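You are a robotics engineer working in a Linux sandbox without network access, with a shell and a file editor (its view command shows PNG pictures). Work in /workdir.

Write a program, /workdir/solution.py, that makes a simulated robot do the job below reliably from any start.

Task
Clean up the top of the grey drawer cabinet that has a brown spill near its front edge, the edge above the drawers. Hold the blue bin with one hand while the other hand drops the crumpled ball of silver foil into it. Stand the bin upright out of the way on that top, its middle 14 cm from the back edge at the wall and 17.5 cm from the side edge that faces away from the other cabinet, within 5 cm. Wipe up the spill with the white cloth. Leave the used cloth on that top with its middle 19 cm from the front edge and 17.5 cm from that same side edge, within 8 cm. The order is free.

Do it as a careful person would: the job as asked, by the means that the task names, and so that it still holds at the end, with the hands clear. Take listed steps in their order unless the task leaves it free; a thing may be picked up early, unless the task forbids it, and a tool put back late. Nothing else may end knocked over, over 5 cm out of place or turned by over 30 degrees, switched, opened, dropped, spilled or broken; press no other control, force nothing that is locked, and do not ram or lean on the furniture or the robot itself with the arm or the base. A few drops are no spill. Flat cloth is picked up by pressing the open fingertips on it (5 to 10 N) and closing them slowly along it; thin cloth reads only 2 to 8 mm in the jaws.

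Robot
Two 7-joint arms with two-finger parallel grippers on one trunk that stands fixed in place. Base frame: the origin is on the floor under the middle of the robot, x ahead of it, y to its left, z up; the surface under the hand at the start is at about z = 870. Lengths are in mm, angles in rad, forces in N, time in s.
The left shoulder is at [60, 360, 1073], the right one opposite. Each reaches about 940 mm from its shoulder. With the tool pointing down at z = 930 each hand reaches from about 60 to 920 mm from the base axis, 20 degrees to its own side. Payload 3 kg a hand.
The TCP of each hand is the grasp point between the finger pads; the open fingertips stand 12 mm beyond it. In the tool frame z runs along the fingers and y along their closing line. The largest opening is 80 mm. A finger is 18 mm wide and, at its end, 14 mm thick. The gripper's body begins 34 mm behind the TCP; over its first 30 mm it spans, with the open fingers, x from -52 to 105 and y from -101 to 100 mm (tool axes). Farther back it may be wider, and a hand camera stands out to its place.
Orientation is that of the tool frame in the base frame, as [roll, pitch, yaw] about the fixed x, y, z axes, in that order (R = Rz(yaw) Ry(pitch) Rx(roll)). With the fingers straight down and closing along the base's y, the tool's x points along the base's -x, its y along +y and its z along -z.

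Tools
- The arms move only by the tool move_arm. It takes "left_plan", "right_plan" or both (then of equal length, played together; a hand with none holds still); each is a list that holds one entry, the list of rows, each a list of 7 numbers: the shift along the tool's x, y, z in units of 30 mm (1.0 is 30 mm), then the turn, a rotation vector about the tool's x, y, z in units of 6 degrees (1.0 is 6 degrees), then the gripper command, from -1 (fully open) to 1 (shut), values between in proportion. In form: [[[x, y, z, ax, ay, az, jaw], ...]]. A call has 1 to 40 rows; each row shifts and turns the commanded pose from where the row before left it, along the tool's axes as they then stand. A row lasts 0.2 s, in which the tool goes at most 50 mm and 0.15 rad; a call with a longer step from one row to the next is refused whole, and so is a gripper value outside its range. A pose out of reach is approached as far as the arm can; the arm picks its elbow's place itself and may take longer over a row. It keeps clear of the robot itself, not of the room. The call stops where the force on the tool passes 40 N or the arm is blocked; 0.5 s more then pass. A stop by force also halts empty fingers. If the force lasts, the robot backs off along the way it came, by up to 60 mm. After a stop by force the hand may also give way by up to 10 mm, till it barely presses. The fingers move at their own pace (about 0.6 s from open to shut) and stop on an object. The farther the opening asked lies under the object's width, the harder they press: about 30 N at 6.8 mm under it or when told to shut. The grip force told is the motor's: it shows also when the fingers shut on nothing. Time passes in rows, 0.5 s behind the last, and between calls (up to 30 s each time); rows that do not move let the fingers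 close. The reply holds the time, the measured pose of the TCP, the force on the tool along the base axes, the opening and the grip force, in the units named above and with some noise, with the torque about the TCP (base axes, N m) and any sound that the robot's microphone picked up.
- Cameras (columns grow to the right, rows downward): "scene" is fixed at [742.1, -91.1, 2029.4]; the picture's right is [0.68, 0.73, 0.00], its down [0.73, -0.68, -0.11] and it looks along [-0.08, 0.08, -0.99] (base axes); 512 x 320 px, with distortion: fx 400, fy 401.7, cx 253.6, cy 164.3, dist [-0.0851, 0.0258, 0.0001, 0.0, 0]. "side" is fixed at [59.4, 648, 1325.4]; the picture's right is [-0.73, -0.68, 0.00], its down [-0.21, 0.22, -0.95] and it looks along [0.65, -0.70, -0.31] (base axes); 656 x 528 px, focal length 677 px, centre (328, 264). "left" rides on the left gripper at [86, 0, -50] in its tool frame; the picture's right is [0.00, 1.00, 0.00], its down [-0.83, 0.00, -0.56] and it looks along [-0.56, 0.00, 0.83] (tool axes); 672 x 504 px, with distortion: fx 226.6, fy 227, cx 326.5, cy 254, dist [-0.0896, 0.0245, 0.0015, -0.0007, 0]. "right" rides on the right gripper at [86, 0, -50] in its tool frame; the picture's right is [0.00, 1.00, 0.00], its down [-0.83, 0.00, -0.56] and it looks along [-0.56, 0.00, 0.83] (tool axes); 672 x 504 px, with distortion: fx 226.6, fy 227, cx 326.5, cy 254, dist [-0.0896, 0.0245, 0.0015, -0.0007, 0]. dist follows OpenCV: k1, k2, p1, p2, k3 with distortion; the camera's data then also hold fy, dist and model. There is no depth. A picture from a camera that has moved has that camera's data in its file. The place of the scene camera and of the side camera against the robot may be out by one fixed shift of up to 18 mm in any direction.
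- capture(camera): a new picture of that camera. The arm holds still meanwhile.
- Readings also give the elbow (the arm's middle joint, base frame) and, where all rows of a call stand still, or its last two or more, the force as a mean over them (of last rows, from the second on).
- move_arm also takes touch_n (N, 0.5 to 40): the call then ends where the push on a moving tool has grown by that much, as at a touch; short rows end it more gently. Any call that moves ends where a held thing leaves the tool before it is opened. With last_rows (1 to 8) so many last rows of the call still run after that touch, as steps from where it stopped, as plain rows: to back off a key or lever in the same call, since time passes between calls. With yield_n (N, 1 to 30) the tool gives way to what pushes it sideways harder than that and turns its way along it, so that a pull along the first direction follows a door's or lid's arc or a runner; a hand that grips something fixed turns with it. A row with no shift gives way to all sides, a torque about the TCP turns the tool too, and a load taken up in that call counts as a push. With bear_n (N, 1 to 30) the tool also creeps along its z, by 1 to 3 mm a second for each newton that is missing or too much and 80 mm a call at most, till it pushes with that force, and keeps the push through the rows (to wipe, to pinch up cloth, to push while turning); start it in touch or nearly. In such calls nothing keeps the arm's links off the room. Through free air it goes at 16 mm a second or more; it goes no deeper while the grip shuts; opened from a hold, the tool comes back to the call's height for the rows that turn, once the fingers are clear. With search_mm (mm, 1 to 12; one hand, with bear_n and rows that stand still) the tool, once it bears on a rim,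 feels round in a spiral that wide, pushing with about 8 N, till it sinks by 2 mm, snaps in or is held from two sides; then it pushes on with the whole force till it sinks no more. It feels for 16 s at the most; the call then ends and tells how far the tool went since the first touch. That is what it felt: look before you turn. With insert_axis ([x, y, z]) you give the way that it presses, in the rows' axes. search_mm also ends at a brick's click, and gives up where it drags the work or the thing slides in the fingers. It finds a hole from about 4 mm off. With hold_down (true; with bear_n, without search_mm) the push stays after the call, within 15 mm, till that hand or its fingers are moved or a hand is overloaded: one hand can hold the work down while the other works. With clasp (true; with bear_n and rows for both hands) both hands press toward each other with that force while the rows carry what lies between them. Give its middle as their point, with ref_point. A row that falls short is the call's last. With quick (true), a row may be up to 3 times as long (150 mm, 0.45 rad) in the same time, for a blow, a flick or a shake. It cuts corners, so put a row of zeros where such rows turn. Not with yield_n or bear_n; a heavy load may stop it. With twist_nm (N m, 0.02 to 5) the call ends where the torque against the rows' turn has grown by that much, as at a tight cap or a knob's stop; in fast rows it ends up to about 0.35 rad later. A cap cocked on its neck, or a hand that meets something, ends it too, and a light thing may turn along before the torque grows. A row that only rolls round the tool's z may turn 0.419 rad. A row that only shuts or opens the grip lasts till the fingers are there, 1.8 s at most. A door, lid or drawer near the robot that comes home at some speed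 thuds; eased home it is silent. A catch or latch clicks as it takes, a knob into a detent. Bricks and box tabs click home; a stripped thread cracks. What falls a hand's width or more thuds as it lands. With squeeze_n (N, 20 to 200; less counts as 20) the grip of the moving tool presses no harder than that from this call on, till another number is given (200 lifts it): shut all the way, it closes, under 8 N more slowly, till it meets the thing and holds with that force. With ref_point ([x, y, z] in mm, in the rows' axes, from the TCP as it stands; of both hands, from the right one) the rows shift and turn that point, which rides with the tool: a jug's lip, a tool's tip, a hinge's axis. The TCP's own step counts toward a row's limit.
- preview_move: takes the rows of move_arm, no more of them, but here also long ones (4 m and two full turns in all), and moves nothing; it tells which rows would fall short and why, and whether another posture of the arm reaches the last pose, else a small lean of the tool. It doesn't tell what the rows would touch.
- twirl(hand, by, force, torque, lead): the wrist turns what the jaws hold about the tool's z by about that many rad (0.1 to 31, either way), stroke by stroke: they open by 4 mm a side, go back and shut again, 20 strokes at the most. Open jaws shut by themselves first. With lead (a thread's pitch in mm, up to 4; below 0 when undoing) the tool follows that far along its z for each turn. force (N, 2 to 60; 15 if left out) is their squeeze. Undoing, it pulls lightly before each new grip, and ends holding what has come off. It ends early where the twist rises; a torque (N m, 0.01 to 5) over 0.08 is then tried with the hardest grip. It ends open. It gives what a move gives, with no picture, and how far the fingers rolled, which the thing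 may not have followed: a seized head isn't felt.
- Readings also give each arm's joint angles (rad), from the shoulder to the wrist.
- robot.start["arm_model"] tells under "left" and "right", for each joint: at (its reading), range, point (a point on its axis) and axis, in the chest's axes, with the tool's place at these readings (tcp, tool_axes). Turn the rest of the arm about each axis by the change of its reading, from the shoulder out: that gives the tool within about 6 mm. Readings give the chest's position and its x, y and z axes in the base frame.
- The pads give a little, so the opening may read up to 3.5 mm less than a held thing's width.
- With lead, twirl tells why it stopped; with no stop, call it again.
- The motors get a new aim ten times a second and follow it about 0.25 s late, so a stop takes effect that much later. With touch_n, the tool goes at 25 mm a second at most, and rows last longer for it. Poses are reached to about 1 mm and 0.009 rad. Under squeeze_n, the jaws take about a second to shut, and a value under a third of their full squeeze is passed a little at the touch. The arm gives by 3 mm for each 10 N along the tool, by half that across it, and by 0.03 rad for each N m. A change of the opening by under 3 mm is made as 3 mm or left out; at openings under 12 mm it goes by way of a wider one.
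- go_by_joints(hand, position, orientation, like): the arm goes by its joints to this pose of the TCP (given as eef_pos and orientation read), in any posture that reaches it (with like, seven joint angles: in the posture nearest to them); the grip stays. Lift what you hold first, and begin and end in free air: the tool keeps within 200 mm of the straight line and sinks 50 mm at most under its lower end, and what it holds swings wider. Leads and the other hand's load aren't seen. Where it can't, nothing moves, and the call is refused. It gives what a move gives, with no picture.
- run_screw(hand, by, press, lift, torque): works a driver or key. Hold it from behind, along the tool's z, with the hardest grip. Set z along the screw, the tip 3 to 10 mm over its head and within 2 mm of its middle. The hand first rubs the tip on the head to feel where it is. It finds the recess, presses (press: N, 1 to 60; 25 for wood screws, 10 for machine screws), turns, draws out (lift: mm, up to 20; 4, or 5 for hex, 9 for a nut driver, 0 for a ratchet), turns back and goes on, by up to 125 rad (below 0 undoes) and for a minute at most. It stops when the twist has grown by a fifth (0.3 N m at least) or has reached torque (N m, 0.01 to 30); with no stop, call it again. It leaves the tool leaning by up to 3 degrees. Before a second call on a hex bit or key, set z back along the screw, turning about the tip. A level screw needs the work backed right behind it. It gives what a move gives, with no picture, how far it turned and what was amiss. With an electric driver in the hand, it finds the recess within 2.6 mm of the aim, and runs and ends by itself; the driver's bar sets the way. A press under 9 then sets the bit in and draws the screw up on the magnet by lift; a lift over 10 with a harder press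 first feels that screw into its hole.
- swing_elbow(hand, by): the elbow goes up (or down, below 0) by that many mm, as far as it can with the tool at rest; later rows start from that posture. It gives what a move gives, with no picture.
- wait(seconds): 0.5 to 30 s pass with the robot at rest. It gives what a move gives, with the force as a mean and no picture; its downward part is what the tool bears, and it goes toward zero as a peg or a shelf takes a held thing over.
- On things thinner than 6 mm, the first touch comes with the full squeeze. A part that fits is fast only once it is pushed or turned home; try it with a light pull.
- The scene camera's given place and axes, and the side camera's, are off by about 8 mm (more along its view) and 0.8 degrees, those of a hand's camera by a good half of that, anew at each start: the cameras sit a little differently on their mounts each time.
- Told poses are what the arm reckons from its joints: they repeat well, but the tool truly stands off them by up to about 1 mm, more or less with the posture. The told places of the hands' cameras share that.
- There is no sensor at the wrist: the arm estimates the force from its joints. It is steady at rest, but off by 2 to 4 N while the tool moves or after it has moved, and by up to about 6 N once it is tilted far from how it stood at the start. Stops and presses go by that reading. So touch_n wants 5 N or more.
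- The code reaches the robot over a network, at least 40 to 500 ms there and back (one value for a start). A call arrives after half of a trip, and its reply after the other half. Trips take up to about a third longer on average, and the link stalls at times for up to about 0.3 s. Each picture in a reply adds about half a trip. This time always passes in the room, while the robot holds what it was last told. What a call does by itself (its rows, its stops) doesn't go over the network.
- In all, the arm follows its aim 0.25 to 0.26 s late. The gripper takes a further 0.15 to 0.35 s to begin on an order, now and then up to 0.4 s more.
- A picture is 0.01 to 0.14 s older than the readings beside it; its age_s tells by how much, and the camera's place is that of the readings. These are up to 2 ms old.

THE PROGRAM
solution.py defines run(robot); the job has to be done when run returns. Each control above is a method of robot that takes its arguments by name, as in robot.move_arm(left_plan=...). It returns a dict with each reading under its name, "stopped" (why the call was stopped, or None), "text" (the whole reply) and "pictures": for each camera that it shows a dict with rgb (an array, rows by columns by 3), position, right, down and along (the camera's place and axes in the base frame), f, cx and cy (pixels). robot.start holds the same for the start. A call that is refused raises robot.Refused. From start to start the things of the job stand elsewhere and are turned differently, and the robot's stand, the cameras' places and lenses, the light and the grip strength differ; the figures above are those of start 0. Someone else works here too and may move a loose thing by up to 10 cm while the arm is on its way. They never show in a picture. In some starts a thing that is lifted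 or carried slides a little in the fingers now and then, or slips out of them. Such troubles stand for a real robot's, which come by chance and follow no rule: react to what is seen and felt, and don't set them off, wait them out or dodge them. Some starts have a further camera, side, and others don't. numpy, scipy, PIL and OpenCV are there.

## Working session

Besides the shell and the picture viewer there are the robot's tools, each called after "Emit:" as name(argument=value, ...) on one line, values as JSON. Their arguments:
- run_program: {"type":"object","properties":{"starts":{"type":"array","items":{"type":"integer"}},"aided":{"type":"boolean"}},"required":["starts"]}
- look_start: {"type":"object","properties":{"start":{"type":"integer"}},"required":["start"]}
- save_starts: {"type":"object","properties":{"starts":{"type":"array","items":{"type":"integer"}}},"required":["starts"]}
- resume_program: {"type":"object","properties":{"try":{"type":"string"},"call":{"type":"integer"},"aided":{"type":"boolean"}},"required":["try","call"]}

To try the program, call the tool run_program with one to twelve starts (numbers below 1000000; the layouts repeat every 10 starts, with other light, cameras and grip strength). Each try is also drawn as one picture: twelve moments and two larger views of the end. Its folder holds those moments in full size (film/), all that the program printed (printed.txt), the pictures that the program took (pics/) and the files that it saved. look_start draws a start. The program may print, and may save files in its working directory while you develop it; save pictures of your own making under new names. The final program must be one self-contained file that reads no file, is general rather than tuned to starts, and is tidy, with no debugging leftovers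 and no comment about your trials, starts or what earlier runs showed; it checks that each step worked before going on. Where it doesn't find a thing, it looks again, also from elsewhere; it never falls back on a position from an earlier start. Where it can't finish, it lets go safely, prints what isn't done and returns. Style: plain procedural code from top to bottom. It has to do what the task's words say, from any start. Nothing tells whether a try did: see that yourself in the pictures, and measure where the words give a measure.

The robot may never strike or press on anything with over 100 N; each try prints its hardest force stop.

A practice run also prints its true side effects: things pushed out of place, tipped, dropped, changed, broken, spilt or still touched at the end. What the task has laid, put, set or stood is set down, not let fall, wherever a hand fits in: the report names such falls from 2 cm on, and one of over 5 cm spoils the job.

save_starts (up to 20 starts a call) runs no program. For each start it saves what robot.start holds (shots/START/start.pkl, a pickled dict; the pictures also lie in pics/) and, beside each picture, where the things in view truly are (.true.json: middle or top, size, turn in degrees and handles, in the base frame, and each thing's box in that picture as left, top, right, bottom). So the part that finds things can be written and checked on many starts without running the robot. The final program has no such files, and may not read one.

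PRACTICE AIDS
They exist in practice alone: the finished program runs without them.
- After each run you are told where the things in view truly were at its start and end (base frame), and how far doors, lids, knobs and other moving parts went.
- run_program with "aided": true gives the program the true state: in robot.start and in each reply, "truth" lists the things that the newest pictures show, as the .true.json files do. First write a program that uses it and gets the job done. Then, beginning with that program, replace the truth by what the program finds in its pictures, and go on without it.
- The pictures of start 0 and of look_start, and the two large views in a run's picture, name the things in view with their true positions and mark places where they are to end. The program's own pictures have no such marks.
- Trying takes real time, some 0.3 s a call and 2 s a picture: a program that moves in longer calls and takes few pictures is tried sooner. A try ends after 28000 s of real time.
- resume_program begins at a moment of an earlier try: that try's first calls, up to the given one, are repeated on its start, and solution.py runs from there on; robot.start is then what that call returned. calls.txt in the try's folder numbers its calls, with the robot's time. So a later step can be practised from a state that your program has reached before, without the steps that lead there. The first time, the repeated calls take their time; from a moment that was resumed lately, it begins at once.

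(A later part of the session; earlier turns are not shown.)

```bash
cd /workdir; for s in 31 37 33; do echo "=== $s"; cat runs/010_start$s/trace.txt | cut -c1-170; done | head -330
```

```text
=== 31
    # bin fit 0.03
    # top fit 0.48
    # foil 0.92 0.12
survey True {'middle': array([751., -27., 870.]), 'yaw': np.float64(45.0)} [ 611. -140.   21.] [380. -44. 884.]
4.3 park>travel L n=7  uv=[ 170. -220.] z=1250 [135.  -0.   0.] F=[ 2. -2.  0.] w=79.9/79.9 
6.8 take_bin>hover_over_bin>travel R n=9  uv=[-160.  -64.] z=1047 [201.   0.   0.] F=[-1.  0.  1.] w=79.9/79.9 
  look0 bring_bin>take_bin>hover_over_bin right bin=[-184.  -80.]933/111.0/0 wad=[-278. -251.]883/-120.0/15 cloth=[130. -28.]871//
    # bin fit 0.01
8.3 take_bin>hover_over_bin>travel R n=2  uv=[-164. -124.] z=1047 [201.  -0.   0.] F=[-0. -1.  1.] w=79.9/79.9 
  look1 bring_bin>take_bin>hover_over_bin right bin=[-184.  -80.]933/111.0/0 wad=[-278. -251.]883/-120.0/15 cloth=[130. -28.]871//
    # bin fit 0.01
9.6 stand_bin>bring_bin>take_bin R n=1  uv=[-154. -148.] z=1017 [201.   0.  -0.] F=[-0. -0.  0.] w=79.9/79.9 
12.1 stand_bin>bring_bin>take_bin R n=9 {'touch_n': 10} uv=[-154. -149.] z=977 [200.   0.  -0.] F=[-1. -1.  2.] w=79.9/79.9 
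13.8 bring_bin>take_bin>set_jaw R n=1 {'squeeze_n': 200} uv=[-154. -148.] z=977 [200.  -0.   1.] F=[-1.  0.  3.] w=79.9/3.0 
18.7 stand_bin>bring_bin R n=21  uv=[-125.   76.] z=1014 [225.   0.  -1.] F=[-2.  0. -3.] w=79.9/3.0 
21.7 stand_bin>set_bin_down>lower R n=12 {'touch_n': 6} uv=[-125.   76.] z=980 [225.  -0.  -0.] F=[-1. -0. -1.] w=79.9/3.0 STOP stopped in row 12 (right hand): the force 
23.5 stand_bin>set_bin_down>set_jaw R n=1  uv=[-126.   76.] z=980 [225.   0.  -1.] F=[-0. -0.  1.] w=79.9/79.9 
24.8 stand_bin>set_bin_down R n=3  uv=[-126.   76.] z=1022 [225.   0.  -1.] F=[-1. -1. -0.] w=79.9/79.9 
25.7 stand_bin>hover_over_bin>travel R n=1  uv=[-125.  102.] z=1047 [225.   0.  -0.] F=[-1. -1.  0.] w=79.9/79.9 
  look2 stand_bin>hover_over_bin right bin=[-124.  148.]933/135.0/0 wad=[-278. -251.]883/-120.0/15 cloth=[130. -28.]871//
    # bin fit 0.02
28.6 park>travel R n=9  uv=[-399.   27.] z=1250 [225.   0.   0.] F=[-0.  1. -1.] w=79.9/79.9 
32.2 take_foil>travel L n=14  uv=[-276. -249.] z=1017 [135.  -0.   0.] F=[0. 1. 2.] w=79.9/79.9 
  look3 take_foil>spot_foil>look_past_bin left bin=[-124.  148.]933/135.0/0 wad=[-278. -251.]883/-120.0/15 cloth=[130. -28.]871//
    # foil 0.92 0.02
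34.1 take_foil>travel L n=3  uv=[-277. -255.] z=937 [135.  -0.   0.] F=[ 2. -1.  1.] w=79.9/79.9 
  look4 take_foil>spot_foil>look_past_bin left bin=[-124.  148.]933/135.0/0 wad=[-278. -251.]883/-120.0/15 cloth=[130. -28.]871//
    # foil 0.98 0.03
35.8 take_foil L n=2  uv=[-277. -253.] z=922 [135.   0.  -0.] F=[2. 0. 2.] w=79.9/79.9 
38.1 take_foil L n=8 {'touch_n': 8} uv=[-277. -252.] z=886 [135.  -0.  -0.] F=[0. 0. 1.] w=79.9/79.9 
40.6 take_foil>set_jaw L n=1 {'squeeze_n': 20} uv=[-277. -252.] z=887 [135.  -0.   0.] F=[0. 0. 1.] w=44.0/79.9 
44.9 drop_foil>carry_low L n=18  uv=[   9. -158.] z=901 [95.  0.  0.] F=[ 0.  0. -0.] w=44.0/79.9 
48.2 take_bin>hover_over_bin>travel R n=9  uv=[-125.   99.] z=1048 [225.  -0.   0.] F=[-1.  0.  1.] w=44.0/79.9 
  look5 bring_bin>take_bin>hover_over_bin right bin=[-124.  148.]933/135.0/0 wad=[   7. -155.]897/-160.0/15 cloth=[130. -28.]871//
    # bin fit 0.01
50.4 drop_foil>bring_bin>take_bin R n=2  uv=[-125.   72.] z=1016 [225.   0.   0.] F=[-0. -0.  1.] w=44.0/79.9 
52.7 drop_foil>bring_bin>take_bin R n=8 {'touch_n': 10} uv=[-125.   73.] z=978 [224.  -0.  -0.] F=[-1.  1.  1.] w=44.0/79.9 
54.7 bring_bin>take_bin>set_jaw R n=1 {'squeeze_n': 200} uv=[-125.   73.] z=978 [225.  -1.   0.] F=[-0.  1.  1.] w=44.0/3.0 
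58.4 drop_foil>bring_bin R n=15  uv=[-197.  -27.] z=1017 [275.   1.  -0.] F=[ 0. -0. -3.] w=44.0/3.0 
60.7 drop_foil L n=8  uv=[ -17. -119.] z=1070 [95. -2. 25.] F=[0. 1. 2.] w=44.0/3.0 
  look6 drop_foil left bin=[-141.   18.]969/-175.0/2 wad=[ -20. -116.]1068/-156.0/32 cloth=[130. -28.]871//
    # bin fit 0.06
    # held bin off [-1.  8.  2.]
63.2 drop_foil L n=7  uv=[-90. -32.] z=1055 [95. -2. 25.] F=[2. 1. 2.] w=44.0/3.0 
64.5 drop_foil>set_jaw L n=1  uv=[-91. -32.] z=1055 [95. -2. 25.] F=[2. 0. 1.] w=68.0/3.0  heard: thud
65.8 drop_foil L n=3  uv=[ -18. -119.] z=1070 [95. -2. 25.] F=[ 3. -2. -1.] w=68.0/3.0 
67.1 park>travel>set_jaw L n=1  uv=[ -17. -119.] z=1070 [95. -2. 25.] F=[ 3. -0.  1.] w=79.9/3.0 
69.3 park>travel L n=7  uv=[ 170. -221.] z=1250 [135.  -0.   0.] F=[-0. -0.  1.] w=79.9/3.0 
72.6 stand_bin>bring_bin R n=13  uv=[-124.   76.] z=1017 [225.  -1.  -0.] F=[-1.  1. -3.] w=79.9/3.0 
75.7 stand_bin>set_bin_down>lower R n=12 {'touch_n': 6} uv=[-125.   77.] z=978 [225.  -1.   1.] F=[-2.  1. -1.] w=79.9/3.0 STOP stopped in row 12 (right hand): the force 
77.2 stand_bin>set_bin_down>set_jaw R n=1  uv=[-124.   77.] z=978 [225.  -0.  -0.] F=[-2.  1.  2.] w=79.9/79.9 
78.6 stand_bin>set_bin_down R n=3  uv=[-124.   76.] z=1022 [225.  -0.  -0.] F=[-1.  0. -0.] w=79.9/79.9 
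79.5 stand_bin>hover_over_bin>travel R n=1  uv=[-124.  102.] z=1046 [225.   0.  -0.] F=[-2.  0.  1.] w=79.9/79.9 
  look7 stand_bin>hover_over_bin right bin=[-123.  151.]933/135.0/0 wad=[-124.  189.]888/43.0/166 cloth=[130. -28.]871//
    # bin fit 0.01
    # foil 0.96 0.12
  look8 stand_bin>hover_over_bin right bin=[-123.  151.]933/135.0/0 wad=[-124.  189.]888/43.0/166 cloth=[130. -28.]871//
    # bin fit 0.01
83.7 let_go>park>travel R n=9  uv=[-399.   29.] z=1250 [225.  -0.  -0.] F=[-2.  1.  1.] w=79.9/79.9 
85.0 wipe_up>search>travel L n=3  uv=[  59. -180.] z=1250 [135.  -0.   0.] F=[3. 0. 0.] w=79.9/79.9 
  look9 wipe_up>search>look_past_bin left bin=[-123.  151.]933/135.0/0 wad=[-124.  189.]888/43.0/166 cloth=[130. -28.]871//
    # bin fit 0.03
    # spill (array([-120., -258.]), array([ -60., -180.])) (array([-122., -252.]), array([ -66., -184.]))
  look10 search>spot_cloth>look_past_bin left bin=[-123.  151.]933/135.0/0 wad=[-124.  189.]888/43.0/166 cloth=[130. -28.]871//
    # bin fit 0.02
    # cloth area 60428.00
88.1 wipe_up>take_cloth>travel L n=8  uv=[122. -44.] z=1032 [150.  -5.   3.] F=[ 1. -1.  0.] w=79.9/79.9 
  look11 take_cloth>spot_cloth>look_past_bin left bin=[-123.  151.]933/135.0/0 wad=[-124.  189.]888/43.0/166 cloth=[130. -28.]871//
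    # cloth area 56426.00
90.1 wipe_up>take_cloth L n=5  uv=[128. -29.] z=909 [150.  -5.   3.] F=[ 2. -2.  1.] w=79.9/79.9 
92.6 wipe_up>take_cloth>lower L n=9 {'touch_n': 6} uv=[129. -29.] z=884 [150.  -5.   3.] F=[ 2. -2.  1.] w=79.9/79.9 STOP stopped in row 9 (left hand): the force on the t
115.1 wipe_up>take_cloth L n=22 {'bear_n': 7, 'squeeze_n': 200} uv=[129. -28.] z=884 [150.  -6.   3.] F=[0. 2. 8.] w=2.4/79.9 
116.7 wipe_up>take_cloth L n=4  uv=[127. -34.] z=940 [150.  -5.   3.] F=[ 1. -2. -0.] w=2.4/79.9 
120.9 wipe_up>rub>carry_low L n=17  uv=[ -20. -249.] z=919 [135.   0.  -0.] F=[ 1. -0.  2.] w=2.4/79.9 
123.9 wipe_up>rub>lower L n=12 {'touch_n': 6} uv=[ -20. -249.] z=886 [135.   0.  -0.] F=[ 1. -0.  4.] w=2.4/79.9 STOP stopped in row 11 (left hand): the force on the tool
132.6 wipe_up>rub L n=40 {'bear_n': 7} uv=[ -54. -188.] z=885 [135.  -0.   0.] F=[-1. -4.  9.] w=2.4/79.9 
133.7 wipe_up>rub L n=2 {'bear_n': 7} uv=[ -23. -188.] z=885 [135.  -0.   0.] F=[ 0. -3.  8.] w=2.4/79.9 
137.4 wipe_up>carry_low L n=15  uv=[ 122. -101.] z=958 [135.  -0.   0.] F=[ 1.  0. -1.] w=2.4/79.9 
141.1 wipe_up>remaining_dirt>travel R n=11  uv=[-155. -197.] z=1020 [215.   0.  -0.] F=[ 0. -0.  1.] w=2.4/79.9 
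  look12 wipe_up>remaining_dirt right bin=[-123.  151.]933/135.0/0 wad=[-124.  189.]888/43.0/166 cloth=[ 111. -109.]905//
    # traces 0.42 [93, 83, 71, 53]
143.9 wipe_up>remaining_dirt>travel R n=5  uv=[-223. -187.] z=1010 [215. -16. -11.] F=[-1.  0.  0.] w=2.4/79.9 
  look13 wipe_up>remaining_dirt right bin=[-123.  151.]933/135.0/0 wad=[-124.  189.]888/43.0/166 cloth=[ 111. -109.]905//
    # traces 0.36 [92, 80, 67, 46]
147.1 remaining_dirt>park>travel R n=10  uv=[-401.   29.] z=1250 [225.  -0.  -0.] F=[-1.  1.  0.] w=2.4/79.9 
151.1 wipe_up>rub>carry_low L n=16  uv=[ -76. -200.] z=920 [135.  -0.  -0.] F=[ 3. -0. -0.] w=2.4/79.9 
154.1 wipe_up>rub>lower L n=12 {'touch_n': 6} uv=[ -76. -199.] z=885 [135.   0.  -0.] F=[ 0. -1.  3.] w=2.4/79.9 STOP stopped in row 11 (left hand): the force on the tool
157.2 wipe_up>rub L n=12 {'bear_n': 7} uv=[ -77. -200.] z=884 [135.  -0.   0.] F=[-0. -3.  7.] w=2.4/79.9 
161.6 wipe_up>carry_low L n=18  uv=[ 122. -101.] z=956 [135.   0.  -0.] F=[ 0. -1.  1.] w=2.4/79.9 
165.2 wipe_up>remaining_dirt>travel R n=11  uv=[-154. -196.] z=1020 [215.   0.   0.] F=[0. 0. 2.] w=2.4/79.9 
  look14 wipe_up>remaining_dirt right bin=[-123.  151.]933/135.0/0 wad=[-124.  189.]888/43.0/166 cloth=[ 106. -109.]904//
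    # traces 0.02 [0, 0, 0, 0]
167.4 wipe_up>remaining_dirt>travel R n=5  uv=[-224. -187.] z=1010 [215. -17. -12.] F=[-0.  0.  0.] w=2.4/79.9 
  look15 wipe_up>remaining_dirt right bin=[-123.  151.]933/135.0/0 wad=[-124.  189.]888/43.0/166 cloth=[ 106. -108.]904//
    # traces 0.02 [0, 0, 0, 0]
170.5 remaining_dirt>park>travel R n=10  uv=[-401.   29.] z=1250 [225.  -0.  -0.] F=[-2.  2. -1.] w=2.4/79.9 
174.6 leave_cloth>carry_low L n=17  uv=[-162. -101.] z=940 [135.   0.  -0.] F=[ 1. -2.  1.] w=2.4/79.9 
178.4 leave_cloth>lay_down>lower L n=17 {'touch_n': 6} uv=[-162. -101.] z=889 [135.   0.  -0.] F=[1. 1. 2.] w=2.4/79.9 STOP stopped in row 15 (left hand): the force on th
179.9 leave_cloth>lay_down>lower L n=4 {'touch_n': 6} uv=[-162. -100.] z=886 [135.   0.  -0.] F=[ 2. -0.  4.] w=2.4/79.9 STOP stopped in row 4 (left hand): the force on t
181.6 leave_cloth>lay_down>set_jaw L n=1  uv=[-161. -101.] z=885 [135.   0.  -0.] F=[ 2. -0.  2.] w=79.9/79.9 
183.7 leave_cloth>lay_down L n=7  uv=[-161. -102.] z=960 [135.   0.  -0.] F=[ 1. -0. -1.] w=79.9/79.9 
185.8 leave_cloth>search>travel L n=7  uv=[-120. -151.] z=1170 [135.  -0.   0.] F=[2. 0. 1.] w=79.9/79.9 
  look16 search>spot_cloth>look_past_bin left bin=[-123.  151.]933/135.0/0 wad=[-124.  189.]888/43.0/166 cloth=[-127. -102.]878//
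    # bin fit 0.02
    # cloth area 19822.00
    # cloth miss [ 2. -8.]
189.2 let_go>park>travel L n=8  uv=[ 168. -219.] z=1249 [135.  -0.   0.] F=[1. 1. 2.] w=79.9/79.9 
  look17 last_look left bin=[-123.  151.]933/135.0/0 wad=[-124.  189.]888/43.0/166 cloth=[-127. -102.]878//
  look18 last_look right bin=[-123.  151.]933/135.0/0 wad=[-124.  189.]888/43.0/166 cloth=[-127. -102.]878//
    # bin fit 0.04
    # cloth area 23534.00
    # last [2. 2.] [ 3. -6.]
=== 37
    # bin fit 0.03
    # top fit 0.45
    # foil 0.67 0.04
survey True {'middle': array([819.,  44., 870.]), 'yaw': np.float64(45.0)} [646. -53.  34.] [468.  37. 884.]
3.8 park>travel L n=7  uv=[ 138. -256.] z=1250 [135.  -0.   0.] F=[-1.  1. -0.] w=80.1/80.1 
7.2 take_bin>hover_over_bin>travel R n=9  uv=[-184. -100.] z=1047 [214.  -0.  -0.] F=[-2. -1.  1.] w=80.1/80.1 
  look0 bring_bin>take_bin>hover_over_bin right bin=[-148.   26.]933/125.0/0 wad=[-251. -244.]883/-171.0/15 cloth=[131. -27.]871//
    # bin fit 0.03
9.8 take_bin>hover_over_bin>travel R n=3  uv=[-133.  -22.] z=1048 [214.  -0.   0.] F=[0. 1. 1.] w=80.1/80.1 
  look1 bring_bin>take_bin>hover_over_bin right bin=[-148.   26.]933/125.0/0 wad=[-251. -244.]883/-171.0/15 cloth=[131. -27.]871//
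    # bin fit 0.01
12.0 stand_bin>bring_bin>take_bin R n=1  uv=[-137.  -47.] z=1016 [215.   0.  -0.] F=[0. 2. 0.] w=80.1/80.1 
14.4 stand_bin>bring_bin>take_bin R n=8 {'touch_n': 10} uv=[-138.  -47.] z=977 [215.   0.   0.] F=[-1.  2.  2.] w=80.1/80.1 
16.0 bring_bin>take_bin>set_jaw R n=1 {'squeeze_n': 200} uv=[-138.  -47.] z=978 [214.  -0.   1.] F=[-2.  2.  2.] w=80.1/3.0 
19.2 stand_bin>bring_bin R n=12  uv=[-125.   77.] z=1015 [225.   0.  -1.] F=[-2.  1. -2.] w=80.1/3.0 
22.5 stand_bin>set_bin_down>lower R n=12 {'touch_n': 6} uv=[-124.   77.] z=978 [225.  -1.   1.] F=[-1.  1.  1.] w=80.1/3.0 STOP stopped in row 12 (right hand): the force 
24.1 stand_bin>set_bin_down>set_jaw R n=1  uv=[-125.   76.] z=978 [225.   0.  -0.] F=[-2.  1.  1.] w=80.1/80.1 
25.4 stand_bin>set_bin_down R n=3  uv=[-125.   77.] z=1021 [225.   0.  -0.] F=[-1.  2.  1.] w=80.1/80.1 
27.2 stand_bin>hover_over_bin>travel R n=1  uv=[-138.   95.] z=1048 [225.  -0.   0.] F=[-1.  3.  1.] w=80.1/80.1 
  look2 stand_bin>hover_over_bin right bin=[-122.  150.]933/135.0/0 wad=[-251. -244.]883/-171.0/15 cloth=[131. -27.]871//
    # bin fit 0.01
30.6 park>travel R n=10  uv=[-402.   29.] z=1248 [225.  -0.  -0.] F=[-1.  0.  0.] w=80.1/80.1 
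34.1 take_foil>travel L n=13  uv=[-252. -243.] z=1016 [135.  -0.   0.] F=[-0. -0.  2.] w=80.1/80.1 
  look3 take_foil>spot_foil>look_past_bin left bin=[-122.  150.]933/135.0/0 wad=[-251. -244.]883/-171.0/15 cloth=[131. -27.]871//
    # foil 0.82 0.06
36.0 take_foil>travel L n=2  uv=[-252. -246.] z=937 [135.  -0.   0.] F=[1. 2. 3.] w=80.1/80.1 
  look4 take_foil>spot_foil>look_past_bin left bin=[-122.  150.]933/135.0/0 wad=[-251. -244.]883/-171.0/15 cloth=[131. -27.]871//
    # foil 0.90 0.14
37.8 take_foil L n=2  uv=[-251. -244.] z=922 [135.   0.   0.] F=[1. 2. 3.] w=80.1/80.1 
40.2 take_foil L n=8 {'touch_n': 8} uv=[-250. -244.] z=886 [135.   0.  -0.] F=[ 1. -1.  3.] w=80.1/80.1 
43.2 take_foil>set_jaw L n=1 {'squeeze_n': 20} uv=[-250. -244.] z=887 [135.   0.  -0.] F=[ 1. -1.  3.] w=41.7/80.1 
47.4 drop_foil>carry_low L n=17  uv=[   7. -157.] z=902 [95. -0. -0.] F=[0. 0. 1.] w=41.7/80.1 
50.1 take_bin>hover_over_bin>travel R n=9  uv=[-136.   95.] z=1047 [225.  -0.  -0.] F=[-1.  2.  0.] w=41.7/80.1 
  look5 bring_bin>take_bin>hover_over_bin right bin=[-122.  150.]933/135.0/0 wad=[   7. -157.]898/149.0/15 cloth=[131. -27.]871//
    # bin fit 0.01
52.4 drop_foil>bring_bin>take_bin R n=1  uv=[-125.   76.] z=1019 [225.  -0.   0.] F=[-2.  0.  2.] w=41.7/80.1 
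55.7 drop_foil>bring_bin>take_bin R n=9 {'touch_n': 10} uv=[-123.   75.] z=976 [225.  -0.  -0.] F=[0. 1. 0.] w=41.7/80.1 
57.3 bring_bin>take_bin>set_jaw R n=1 {'squeeze_n': 200} uv=[-123.   75.] z=976 [225.  -1.   0.] F=[-1.  0.  1.] w=41.7/3.0 
61.1 drop_foil>bring_bin R n=15  uv=[-196.  -27.] z=1018 [275.   1.  -0.] F=[-1.  2. -1.] w=41.7/3.0 
63.5 drop_foil L n=8  uv=[ -17. -118.] z=1070 [95. -2. 25.] F=[1. 1. 2.] w=41.7/3.0 
  look6 drop_foil left bin=[-140.   17.]972/-175.0/2 wad=[ -20. -117.]1067/156.0/39 cloth=[131. -27.]871//
    # bin fit 0.07
    # held bin off [-2.  7.  1.]
66.3 drop_foil L n=7  uv=[-90. -32.] z=1055 [95. -2. 25.] F=[-0.  1.  2.] w=41.7/3.0 
67.8 drop_foil>set_jaw L n=1  uv=[-90. -32.] z=1055 [95. -2. 25.] F=[-1.  1.  1.] w=67.8/3.0  heard: thud
69.2 drop_foil L n=3  uv=[ -17. -119.] z=1070 [95. -2. 25.] F=[ 0. -1.  1.] w=67.8/3.0 
70.4 park>travel>set_jaw L n=1  uv=[ -17. -118.] z=1070 [95. -2. 25.] F=[0. 0. 2.] w=79.8/3.0 
72.8 park>travel L n=7  uv=[ 138. -256.] z=1250 [135.  -0.  -0.] F=[-1.  1.  1.] w=79.8/3.0 
76.3 stand_bin>bring_bin R n=13  uv=[-125.   77.] z=1016 [225.   0.  -0.] F=[1. 1. 0.] w=79.8/3.0 
79.8 stand_bin>set_bin_down>lower R n=12 {'touch_n': 6} uv=[-124.   78.] z=976 [225.  -1.   1.] F=[-2.  1.  1.] w=79.8/3.0 STOP stopped in row 12 (right hand): the force 
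81.8 stand_bin>set_bin_down>set_jaw R n=1  uv=[-125.   77.] z=975 [225.   0.  -0.] F=[-1.  2.  2.] w=79.8/80.1 
< truncated lines 166-168 >
...35.0/0 wad=[-209.  198.]891/-171.0/83 cloth=[131. -27.]871//
    # bin fit 0.01
    # foil 0.96 0.09
  look8 stand_bin>hover_over_bin right bin=[-123.  149.]933/135.0/0 wad=[-209.  198.]891/-171.0/83 cloth=[131. -27.]871//
    # bin fit 0.01
88.2 let_go>park>travel R n=10  uv=[-401.   29.] z=1250 [225.  -0.   0.] F=[-2.  0.  1.] w=79.8/80.1 
89.5 wipe_up>search>travel L n=3  uv=[  52. -193.] z=1250 [135.  -0.  -0.] F=[1. 0. 2.] w=79.8/80.1 
  look9 wipe_up>search>look_past_bin left bin=[-123.  149.]933/135.0/0 wad=[-209.  198.]891/-171.0/83 cloth=[131. -27.]871//
    # bin fit 0.02
    # spill (array([-120., -256.]), array([ -60., -176.])) (array([-120., -248.]), array([ -64., -182.]))
  look10 search>spot_cloth>look_past_bin left bin=[-123.  149.]933/135.0/0 wad=[-209.  198.]891/-171.0/83 cloth=[131. -27.]871//
    # bin fit 0.02
    # cloth area 61416.00
93.1 wipe_up>take_cloth>travel L n=8  uv=[113. -72.] z=1033 [135.  -8.   9.] F=[-0.  1.  1.] w=79.8/80.1 
  look11 take_cloth>spot_cloth>look_past_bin left bin=[-123.  149.]933/135.0/0 wad=[-209.  198.]891/-171.0/83 cloth=[131. -27.]871//
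    # cloth area 63394.00
95.3 wipe_up>take_cloth L n=5  uv=[120. -65.] z=908 [135.  -9.   8.] F=[0. 1. 1.] w=79.8/80.1 
97.7 wipe_up>take_cloth>lower L n=9 {'touch_n': 6} uv=[119. -65.] z=886 [135.  -9.   8.] F=[2. 0. 2.] w=79.5/80.1 STOP stopped in row 8 (left hand): the force on the tool
103.3 wipe_up>take_cloth L n=22 {'bear_n': 7, 'squeeze_n': 200} uv=[120. -64.] z=886 [135.  -9.   9.] F=[0. 1. 7.] w=2.4/80.1 
104.9 wipe_up>take_cloth L n=4  uv=[119. -65.] z=938 [135.  -8.   8.] F=[0. 1. 2.] w=2.4/80.1 
108.5 wipe_up>rub>carry_low L n=14  uv=[ -21. -249.] z=919 [135.   0.  -0.] F=[1. 0. 1.] w=2.4/80.1 
111.5 wipe_up>rub>lower L n=12 {'touch_n': 6} uv=[ -20. -248.] z=887 [135.   0.   0.] F=[2. 0. 2.] w=2.4/80.1 STOP stopped in row 11 (left hand): the force on the tool ch
120.3 wipe_up>rub L n=40 {'bear_n': 7} uv=[ -36. -200.] z=885 [135.  -0.   0.] F=[-2. -2.  5.] w=2.4/80.1 
123.5 wipe_up>rub L n=12 {'bear_n': 7} uv=[-158. -183.] z=885 [135.  -1.   0.] F=[3. 3. 9.] w=2.4/80.1 
128.5 wipe_up>carry_low L n=21  uv=[ 115. -105.] z=955 [135.  -0.  -0.] F=[0. 0. 1.] w=2.4/80.1 
132.2 wipe_up>remaining_dirt>travel R n=11  uv=[-153. -195.] z=1020 [215.  -0.   0.] F=[-0. -0.  2.] w=2.4/80.1 
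  look12 wipe_up>remaining_dirt right bin=[-123.  149.]933/135.0/0 wad=[-209.  198.]891/-171.0/83 cloth=[  97. -101.]902//
    # traces 0.04 [0, 0, 0, 0]
135.2 wipe_up>remaining_dirt>travel R n=5  uv=[-222. -185.] z=1010 [215. -16. -12.] F=[-0. -0.  3.] w=2.4/80.1 
  look13 wipe_up>remaining_dirt right bin=[-123.  149.]933/135.0/0 wad=[-209.  198.]891/-171.0/83 cloth=[  97. -101.]901//
    # traces 0.03 [0, 0, 0, 0]
138.4 remaining_dirt>park>travel R n=10  uv=[-400.   29.] z=1251 [225.  -0.   0.] F=[-1.  1.  0.] w=2.4/80.1 
142.6 leave_cloth>carry_low L n=17  uv=[-161. -100.] z=941 [135.   0.  -0.] F=[1. 2. 1.] w=2.4/80.1 
146.7 leave_cloth>lay_down>lower L n=17 {'touch_n': 6} uv=[-161. -100.] z=886 [135.   0.  -0.] F=[0. 1. 2.] w=2.4/80.1 STOP stopped in row 16 (left hand): the force on th
148.2 leave_cloth>lay_down>set_jaw L n=1  uv=[-162. -101.] z=886 [135.   0.  -0.] F=[1. 0. 1.] w=80.1/80.1 
150.4 leave_cloth>lay_down L n=7  uv=[-161. -100.] z=960 [135.   0.  -0.] F=[ 1. -0.  1.] w=80.1/80.1 
152.4 leave_cloth>search>travel L n=6  uv=[-120. -150.] z=1170 [135.   0.   0.] F=[-0.  1.  1.] w=80.1/80.1 
  look14 search>spot_cloth>look_past_bin left bin=[-123.  149.]933/135.0/0 wad=[-209.  198.]891/-171.0/83 cloth=[-98. -91.]880//
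    # bin fit 0.06
    # cloth area 16228.00
    # cloth miss [48. 24.]
  look15 search>spot_cloth>look_past_bin left bin=[-123.  149.]933/135.0/0 wad=[-209.  198.]891/-171.0/83 cloth=[-98. -91.]880//
    # bin fit 0.05
    # cloth area 16306.00
155.2 leave_cloth>take_cloth>travel L n=5  uv=[-77. -77.] z=1032 [135.   0.   0.] F=[ 0. -1.  2.] w=80.1/80.1 
  look16 take_cloth>spot_cloth>look_past_bin left bin=[-123.  149.]933/135.0/0 wad=[-209.  198.]891/-171.0/83 cloth=[-98. -91.]880//
    # cloth area 19126.00
157.5 leave_cloth>take_cloth L n=5  uv=[-77. -76.] z=909 [135.  -0.  -0.] F=[-0.  0.  1.] w=80.1/80.1 
159.9 leave_cloth>take_cloth>lower L n=9 {'touch_n': 6} uv=[-77. -76.] z=886 [135.  -0.  -0.] F=[ 0. -0.  3.] w=80.1/80.1 STOP stopped in row 8 (left hand): the force on 
181.5 leave_cloth>take_cloth L n=22 {'bear_n': 7, 'squeeze_n': 200} uv=[-76. -75.] z=885 [135.  -0.   0.] F=[0. 0. 8.] w=6.9/80.1 
183.1 leave_cloth>take_cloth L n=4  uv=[-77. -76.] z=938 [135.   0.  -0.] F=[ 1.  0. -0.] w=3.0/80.1 
184.9 leave_cloth>carry_low L n=5  uv=[-132. -104.] z=940 [135.  -0.   0.] F=[1. 2. 1.] w=3.0/80.1 
188.9 leave_cloth>lay_down>lower L n=17 {'touch_n': 6} uv=[-132. -103.] z=888 [135.  -0.   0.] F=[2. 1. 3.] w=3.0/80.1 STOP stopped in row 16 (left hand): the force on th
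190.3 leave_cloth>lay_down>lower L n=4 {'touch_n': 6} uv=[-131. -103.] z=888 [135.  -0.   0.] F=[1. 1. 4.] w=3.0/80.1 STOP stopped in row 3 (left hand): the force on the 
192.3 leave_cloth>lay_down>set_jaw L n=1  uv=[-132. -104.] z=887 [135.  -0.   0.] F=[1. 2. 2.] w=80.1/80.1 
194.5 leave_cloth>lay_down L n=7  uv=[-132. -104.] z=959 [135.  -0.   0.] F=[ 1. -1.  1.] w=80.1/80.1 
196.7 leave_cloth>search>travel L n=7  uv=[-121. -150.] z=1170 [135.  -0.   0.] F=[0. 0. 0.] w=80.1/80.1 
  look17 search>spot_cloth>look_past_bin left bin=[-123.  149.]933/135.0/0 wad=[-209.  198.]891/-171.0/83 cloth=[-151. -115.]878//
    # bin fit 0.05
    # cloth area 19742.00
    # cloth miss [-11. -10.]
199.6 let_go>park>travel L n=8  uv=[ 136. -256.] z=1251 [135.  -0.   0.] F=[1. 0. 2.] w=80.1/80.1 
  look18 last_look left bin=[-123.  149.]933/135.0/0 wad=[-209.  198.]891/-171.0/83 cloth=[-151. -115.]878//
  look19 last_look right bin=[-123.  149.]933/135.0/0 wad=[-209.  198.]891/-171.0/83 cloth=[-151. -115.]878//
    # bin fit 0.04
    # cloth area 21576.00
    # last [-0. -2.] [-17. -12.]
=== 33
    # bin fit 0.04
    # top fit 0.50
    # foil 0.69 0.11
survey True {'middle': array([748., 117., 870.]), 'yaw': np.float64(45.5)} [630.  37. 225.] [581. 298. 884.]
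4.0 park>travel L n=7  uv=[ 171. -220.] z=1250 [136.  -0.   0.] F=[ 0. -0.  1.] w=79.9/79.9 
6.5 take_bin>hover_over_bin>travel R n=9  uv=[-140.  -77.] z=1047 [225.  -0.  -0.] F=[-1. -0.  1.] w=79.9/79.9 
  look0 bring_bin>take_bin>hover_over_bin right bin=[-142.  -28.]932/-45.0/0 wad=[  11. -241.]883/36.0/15 cloth=[130. -24.]871//
    # bin fit 0.04
7.8 stand_bin>bring_bin>take_bin R n=1  uv=[-146. -102.] z=1016 [225.  -0.  -0.] F=[ 0. -1.  0.] w=79.9/79.9 
10.1 stand_bin>bring_bin>take_bin R n=8 {'touch_n': 10} uv=[-144. -102.] z=978 [225.  -0.  -0.] F=[-0. -1.  2.] w=79.9/79.9 
11.8 bring_bin>take_bin>set_jaw R n=1 {'squeeze_n': 200} uv=[-144. -102.] z=978 [225.  -1.   0.] F=[-2.  0.  3.] w=79.9/2.9 
15.2 stand_bin>bring_bin R n=18  uv=[-130.   26.] z=1014 [225.   1.  -0.] F=[-1. -1.  1.] w=79.9/0.0 STOP stopped in row 14 (right hand): the held thing left the tool; th
16.6 hover_over_bin>travel>set_jaw R n=1  uv=[-130.   26.] z=1014 [225.   1.  -0.] F=[-2. -1.  1.] w=79.9/79.9 
17.8 take_bin>hover_over_bin>travel R n=2  uv=[-130.   51.] z=1046 [225.   0.  -0.] F=[-1.  0.  1.] w=79.9/79.9 
  look1 bring_bin>take_bin>hover_over_bin right bin=[-131.   76.]933/-46.0/0 wad=[  11. -241.]883/36.0/15 cloth=[130. -24.]871//
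    # bin fit 0.02
19.2 take_bin>hover_over_bin>travel R n=1  uv=[-133.   26.] z=1048 [224.  -0.   0.] F=[-0. -0.  1.] w=79.9/79.9 
  look2 bring_bin>take_bin>hover_over_bin right bin=[-131.   76.]933/-46.0/0 wad=[  11. -241.]883/36.0/15 cloth=[130. -24.]871//
    # bin fit 0.03
20.4 stand_bin>bring_bin>take_bin R n=1  uv=[-133.    2.] z=1017 [224.   0.   0.] F=[-0.  0.  1.] w=79.9/79.9 
22.9 stand_bin>bring_bin>take_bin R n=9 {'touch_n': 10} uv=[-133.    2.] z=976 [224.   0.  -0.] F=[-0. -1.  2.] w=79.9/79.9 
24.8 bring_bin>take_bin>set_jaw R n=1 {'squeeze_n': 200} uv=[-133.    2.] z=976 [224.  -0.   1.] F=[-0. -0.  3.] w=79.9/2.9 
27.3 stand_bin>bring_bin R n=9  uv=[-125.   76.] z=1015 [226.   0.  -1.] F=[-1. -0. -4.] w=79.9/2.9 
30.4 stand_bin>set_bin_down>lower R n=12 {'touch_n': 6} uv=[-125.   77.] z=979 [226.  -0.  -0.] F=[-1. -1. -1.] w=79.9/2.9 STOP stopped in row 12 (right hand): the force 
32.1 stand_bin>set_bin_down>set_jaw R n=1  uv=[-125.   77.] z=979 [225.   1.  -1.] F=[-1.  0.  1.] w=79.9/79.9 
33.4 stand_bin>set_bin_down R n=3  uv=[-125.   77.] z=1023 [225.   1.  -1.] F=[ 0. -0. -1.] w=79.9/79.9 
34.3 stand_bin>hover_over_bin>travel R n=1  uv=[-125.  101.] z=1046 [226.  -0.  -0.] F=[0. 0. 0.] w=79.9/79.9 
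  look3 stand_bin>hover_over_bin right bin=[-121.  147.]933/-45.0/0 wad=[  11. -241.]883/36.0/15 cloth=[130. -24.]871//
    # bin fit 0.03
37.1 park>travel R n=9  uv=[-401.   31.] z=1249 [226.  -0.  -0.] F=[-1. -0. -0.] w=79.9/79.9 
39.4 take_foil>travel L n=8  uv=[  10. -247.] z=1018 [136.  -0.   0.] F=[ 0. -1.  1.] w=79.9/79.9 
  look4 take_foil>spot_foil>look_past_bin left bin=[-121.  147.]933/-45.0/0 wad=[  11. -241.]883/36.0/15 cloth=[130. -24.]871//
    # foil 0.92 0.03
41.1 take_foil>travel L n=3  uv=[   8. -242.] z=936 [135.   0.  -0.] F=[ 1. -0.  2.] w=79.9/79.9 
  look5 take_foil>spot_foil>look_past_bin left bin=[-121.  147.]933/-45.0/0 wad=[  11. -241.]883/36.0/15 cloth=[130. -24.]871//
    # foil 0.94 0.05
42.5 take_foil L n=1  uv=[  10. -241.] z=922 [136.   0.   0.] F=[1. 0. 1.] w=79.9/79.9 
44.8 take_foil L n=8 {'touch_n': 8} uv=[   9. -241.] z=887 [136.  -0.  -0.] F=[-0. -0.  1.] w=79.9/79.9 
47.5 take_foil>set_jaw L n=1 {'squeeze_n': 20} uv=[   8. -241.] z=887 [135.  -0.  -0.] F=[-1.  0.  0.] w=43.9/79.9 
49.8 drop_foil>carry_low L n=8  uv=[   8. -156.] z=900 [96. -0.  0.] F=[ 0. -0.  1.] w=43.9/79.9 
53.0 take_bin>hover_over_bin>travel R n=9  uv=[-125.   99.] z=1047 [225.   0.   0.] F=[-1. -0.  0.] w=43.9/79.9 
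  look6 bring_bin>take_bin>hover_over_bin right bin=[-121.  147.]933/-45.0/0 wad=[   9. -156.]897/-4.0/15 cloth=[130. -24.]871//
    # bin fit 0.03
55.0 drop_foil>bring_bin>take_bin R n=1  uv=[-125.   73.] z=1016 [226.  -0.   0.] F=[-1. -0.  1.] w=43.9/79.9 
57.3 drop_foil>bring_bin>take_bin R n=8 {'touch_n': 10} uv=[-124.   72.] z=977 [225.   0.  -0.] F=[-1. -1.  1.] w=43.9/79.9 
59.2 bring_bin>take_bin>set_jaw R n=1 {'squeeze_n': 200} uv=[-124.   72.] z=977 [225.  -0.   0.] F=[-0. -1.  2.] w=43.9/2.9 
63.0 drop_foil>bring_bin R n=15  uv=[-197.  -26.] z=1017 [275.   0.  -0.] F=[-0. -1. -3.] w=43.9/2.9 
65.3 drop_foil L n=8  uv=[ -19. -118.] z=1070 [96. -2. 25.] F=[ 0.  0. -0.] w=43.9/2.9 
  look7 drop_foil left bin=[-139.   16.]971/6.0/2 wad=[ -19. -117.]1067/-9.0/19 cloth=[130. -24.]871//
    # bin fit 0.04
    # held bin off [-1. 10.  2.]
67.7 drop_foil L n=7  uv=[-90. -31.] z=1055 [95. -2. 25.] F=[-0.  1. -1.] w=43.9/2.9 
69.0 drop_foil>set_jaw L n=1  uv=[-90. -31.] z=1055 [95. -2. 25.] F=[-1.  1. -1.] w=67.7/2.9  heard: thud
70.3 drop_foil L n=3  uv=[ -19. -118.] z=1070 [96. -3. 25.] F=[ 0. -0.  0.] w=67.7/2.9 
71.4 park>travel>set_jaw L n=1  uv=[ -18. -118.] z=1070 [96. -3. 25.] F=[ 0. -1.  0.] w=79.9/2.9 
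73.7 park>travel L n=7  uv=[ 170. -220.] z=1250 [136.   0.  -0.] F=[ 0. -0. -1.] w=79.9/2.9 
77.0 stand_bin>bring_bin R n=13  uv=[-125.   77.] z=1017 [226.  -0.  -0.] F=[-1. -0. -2.] w=79.9/2.9 
80.3 stand_bin>set_bin_down>lower R n=13 {'touch_n': 6} uv=[-125.   76.] z=978 [225.  -1.   1.] F=[ 0. -0. -2.] w=79.9/2.9 STOP stopped in row 13 (right hand): the force 
82.0 stand_bin>set_bin_down>set_jaw R n=1  uv=[-124.   76.] z=977 [225.  -0.  -0.] F=[-1. -0.  1.] w=79.9/79.9 
83.3 stand_bin>set_bin_down R n=3  uv=[-125.   76.] z=1022 [225.  -0.  -0.] F=[-1.  0. -0.] w=79.9/79.9 
84.2 stand_bin>hover_over_bin>travel R n=1  uv=[-125.  101.] z=1046 [226.   0.  -0.] F=[-1. -0.  1.] w=79.9/79.9 
  look8 stand_bin>hover_over_bin right bin=[-121.  149.]933/-45.0/0 wad=[-119.  174.]887/71.0/17 cloth=[130. -24.]871//
    # bin fit 0.02
    # foil 0.94 0.15
  look9 stand_bin>hover_over_bin right bin=[-121.  149.]933/-45.0/0 wad=[-119.  174.]887/71.0/17 cloth=[130. -24.]871//
    # bin fit 0.03
87.5 let_go>park>travel R n=9  uv=[-399.   28.] z=1250 [225.   0.   0.] F=[ 0. -0. -0.] w=79.9/79.9 
88.8 wipe_up>search>travel L n=3  uv=[  59. -181.] z=1250 [136.   0.  -0.] F=[ 1. -0.  1.] w=79.9/79.9 
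  look10 wipe_up>search>look_past_bin left bin=[-121.  149.]933/-45.0/0 wad=[-119.  174.]887/71.0/17 cloth=[130. -24.]871//
    # bin fit 0.03
    # spill (array([-118., -256.]), array([ -58., -178.])) (array([-120., -248.]), array([ -62., -180.]))
  look11 search>spot_cloth>look_past_bin left bin=[-121.  149.]933/-45.0/0 wad=[-119.  174.]887/71.0/17 cloth=[130. -24.]871//
    # bin fit 0.03
    # cloth area 60914.00
91.8 wipe_up>take_cloth>travel L n=8  uv=[128. -26.] z=1033 [135.   0.   0.] F=[ 0. -2.  1.] w=79.9/79.9 
  look12 take_cloth>spot_cloth>look_past_bin left bin=[-121.  149.]933/-45.0/0 wad=[-119.  174.]887/71.0/17 cloth=[130. -24.]871//
    # cloth area 59810.00
93.8 wipe_up>take_cloth L n=5  uv=[130. -25.] z=909 [136.  -0.   0.] F=[ 0. -0.  1.] w=79.9/79.9 
96.2 wipe_up>take_cloth>lower L n=9 {'touch_n': 6} uv=[130. -25.] z=884 [136.  -0.   0.] F=[ 0. -0.  3.] w=79.9/79.9 STOP stopped in row 9 (left hand): the force on the t
104.7 wipe_up>take_cloth L n=22 {'bear_n': 7, 'squeeze_n': 200} uv=[130. -24.] z=884 [136.  -1.   0.] F=[ 1. -2.  8.] w=2.2/79.9 
106.2 wipe_up>take_cloth L n=4  uv=[130. -25.] z=939 [136.   0.  -0.] F=[-0.  0. -1.] w=2.2/79.9 
110.3 wipe_up>rub>carry_low L n=17  uv=[ -18. -248.] z=921 [136.   0.  -0.] F=[1. 0. 0.] w=2.2/79.9 
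113.3 wipe_up>rub>lower L n=12 {'touch_n': 6} uv=[ -18. -248.] z=885 [136.   0.  -0.] F=[ 0. -1.  2.] w=2.2/79.9 STOP stopped in row 12 (left hand): the force on the tool
122.1 wipe_up>rub L n=40 {'bear_n': 7} uv=[ -51. -186.] z=884 [136.  -0.   0.] F=[-1. -5.  8.] w=2.2/79.9 
123.2 wipe_up>rub L n=2 {'bear_n': 7} uv=[ -19. -185.] z=884 [136.  -0.   0.] F=[-2. -4.  8.] w=2.2/79.9 
126.8 wipe_up>carry_low L n=15  uv=[ 121. -101.] z=957 [136.  -0.   0.] F=[-0. -0.  1.] w=2.2/79.9 
129.8 wipe_up>remaining_dirt>travel R n=11  uv=[-152. -196.] z=1020 [216.   0.  -0.] F=[-1. -0.  1.] w=2.2/79.9 
  look13 wipe_up>remaining_dirt right bin=[-121.  149.]933/-45.0/0 wad=[-119.  174.]887/71.0/17 cloth=[ 110. -112.]903//
    # traces 0.06 [0, 0, 0, 0]
131.9 wipe_up>remaining_dirt>travel R n=5  uv=[-223. -185.] z=1010 [216. -16. -12.] F=[-0.  0.  2.] w=2.2/79.9 
  look14 wipe_up>remaining_dirt right bin=[-121.  149.]933/-45.0/0 wad=[-119.  174.]887/71.0/17 cloth=[ 110. -112.]903//
    # traces 0.04 [0, 0, 0, 0]
135.0 remaining_dirt>park>travel R n=10  uv=[-400.   29.] z=1250 [225.  -1.  -0.] F=[-0.  1.  0.] w=2.2/79.9 
139.1 leave_cloth>carry_low L n=17  uv=[-162. -100.] z=940 [136.   0.   0.] F=[ 2.  0. -0.] w=2.2/79.9 
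143.1 leave_cloth>lay_down>lower L n=17 {'touch_n': 6} uv=[-162.  -99.] z=885 [136.   0.   0.] F=[-0. -1.  2.] w=2.2/79.9 STOP stopped in row 17 (left hand): the force on
```

```bash
cd /workdir; cat dev/harness.py dev/build.py dev/lib.py dev/looks.py; ls runs/010_start31 runs/010_start31/film
```

```text
# ======== dev harness
import pickle as _pk, inspect as _ins, time as _t
np.set_printoptions(precision=0, suppress=True, linewidth=220)
_LOG = []; _F = [None]; _JOB = [None]; _K = {}
def _w(*a):
    if _F[0] is None: _F[0] = open('trace.txt', 'w')
    print(*a, file=_F[0], flush=True)
def _who():
    return '>'.join([f.function for f in _ins.stack(0)[2:9] if f.function not in ('play', 'move', '<lambda>', '_run0', 'run', 'look', '<module>', '<listcomp>', 'clear_foil_away') and f.filename == _who.__code__.co_filename][:3][::-1])
def NOTE(k, *a):
    if k in ('cloth edges', 'foil map'): return
    _w('    #', k, *[f'{x:.2f}' if isinstance(x, (float, np.floating)) else x for x in a])
def _uv(p):
    j = _JOB[0]
    return top_uv(j['top'], np.array(p, float)) if j and j['top'] else np.array(p[:2])
class _Proxy:
    def __init__(s, r): s.r = r; s.start = r.start; s.Refused = r.Refused
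    def move_arm(s, **k):
        r = s.r.move_arm(**k); h = 'left' if 'left_plan' in k else 'right'
        p = pose_now({'reading': r}, h); o = {a: b for a, b in k.items() if 'plan' not in a}
        snd = [l for l in r['text'].split('\n') if 'sound' in l.lower() or 'heard' in l.lower() or 'short' in l.lower()]
        _w(f"{r['time']:.1f} {_who()} {h[0].upper()} n={len(k[h+'_plan'][0])} {o or ''} uv={_uv(p)} z={p[2]:.0f} {p[3:]} F={np.array(r[h+'_force'])} w={r['left_grip_width']:.1f}/{r['right_grip_width']:.1f}", ('STOP ' + r['stopped']) if r['stopped'] else '', *snd)
        return r
    def capture(s, **k):
        r = s.r.capture(**k); j = _JOB[0]
        _LOG.append(dict(who=_who(), hand=k['camera'], pictures=r['pictures'], truth=r.get('truth'), reading={a: b for a, b in j['reading'].items() if a not in ('pictures', 'truth')},
                         job={a: (b.copy() if hasattr(b, 'copy') else b) for a, b in j.items() if a not in ('robot', 'reading')}))
        _w(f"  look{len(_LOG)-1} {_who()} {k['camera']}", *[f"{t['name'].split()[-1]}={_uv(t['centre'])}{t['centre'][2]:.0f}/{t.get('yaw','')}/{t.get('tilt','')}" for t in r.get('truth') or [] if t['name'].split()[-1] in ('bin', 'wad', 'cloth')])
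        return r
_run0 = run; _survey0 = survey
def survey(job):
    _JOB[0] = job; ok = _survey0(job); _w('survey', ok, job['top'], job['bin'], job['foil']); return ok
def run(robot):
    try: _run0(_Proxy(robot))
    finally: _pk.dump(_LOG, open('log.pkl', 'wb'))
import sys,re
s=''.join(open(f'/workdir/dev/p_{n}.py').read() for n in('head','see','act'))
if sys.argv[1]=='dev': s+=open('/workdir/dev/harness.py').read()
else: s=''.join(l for l in s.splitlines(True) if not l.lstrip().startswith('NOTE('))
if len(sys.argv)>2: s+=open(sys.argv[2]).read()
compile(s,'solution.py','exec'); open('/workdir/solution.py','w').write(s); print(len(s.splitlines()),'lines')
import sys,time,glob,pickle,os
sys.path.insert(0,'/workdir/dev')
from cam import truth,load
exec(open('/workdir/dev/p_head.py').read()+open('/workdir/dev/p_see.py').read())
np.set_printoptions(precision=0, suppress=True, linewidth=200)
N={}
def NOTE(k,*a): N[k]=a if len(a)>1 else a[0]
def yawerr(a,b,per=360): return (a-(b-90)+per/2)%per-per/2
def start(i):
    st=pickle.load(open(f'/workdir/shots/{i}/start.pkl','rb'))
    return st,{h:find_camera_shift(st,h) for h in HANDS}
def oldview(e,sh,h):
    p=e['pic']; C=np.array([p['right'],p['down'],p['along']]).T
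    Rt=C@np.array([[0,1,0],[-.828,0,-.561],[-.561,0,.828]])
    o='left' if h=='right' else 'right'
    r={h+'_eef_pos':p['position']-Rt@[86,0,-50],h+'_orientation':Rotation.from_matrix(Rt).as_euler('xyz'),h+'_grip_width':80,o+'_eef_pos':[0,0,5000],o+'_orientation':[0,0,0],o+'_grip_width':80,'pictures':{h:p}}
    v=make_view(r,h,sh[h]); v['rgb']=p['rgb']; return v
def tr(e): return {th['name'].split()[-1]:th for th in e['truth']}
def tile(ims,cols,f='view/a.png',s=1):
    ims=list(ims)
    while len(ims)%cols: ims.append(ims[0]*0)
    cv2.imwrite(f,cv2.resize(np.vstack([np.hstack(ims[k:k+cols]) for k in range(0,len(ims),cols)])[:,:,::-1],None,fx=s,fy=s,interpolation=cv2.INTER_AREA))
def rect(v,T,half=300,step=2.,h=0):
    px=project(v,on_top(T,grid(half,step),h)).astype(np.float32)
    return cv2.remap(v['rgb'],px[...,0],px[...,1],cv2.INTER_LINEAR)
def runlog(d): return pickle.load(open(glob.glob(f'/workdir/runs/{d}*/log.pkl')[0],'rb'))
def lv(e):
    v=make_view({**e['reading'],'pictures':e['pictures']},e['hand'],e['job']['camera_shift'][e['hand']]); v['rgb']=e['pictures'][e['hand']]['rgb']; return v
def masked(v):
    im=v['rgb'].copy(); cv2.drawContours(im,cv2.findContours(v['free'].astype(np.uint8),cv2.RETR_LIST,cv2.CHAIN_APPROX_NONE)[0],-1,(255,255,0),1); return im
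exec(open('/workdir/dev/lib.py').read())
ims=[]
for a in sys.argv[3:]:
    d,ks=a.split(':'); L=runlog(d)
    for k in ks.split(','):
        im=masked(lv(L[int(k)])); cv2.putText(im,f"{d} {k} {L[int(k)]['who']}",(5,495),0,.55,(255,0,0),2); ims.append(im)
tile(ims,int(sys.argv[1]),s=float(sys.argv[2]))
runs/010_start31:
calls.txt
film
film.png
log.pkl
pics
printed.txt
solution.py
trace.txt

runs/010_start31/film:
00_0s.png
01_12s.png
02_25s.png
03_45s.png
04_58s.png
05_73s.png
06_84s.png
07_115s.png
08_133s.png
09_162s.png
10_180s.png
11_190s.png
```

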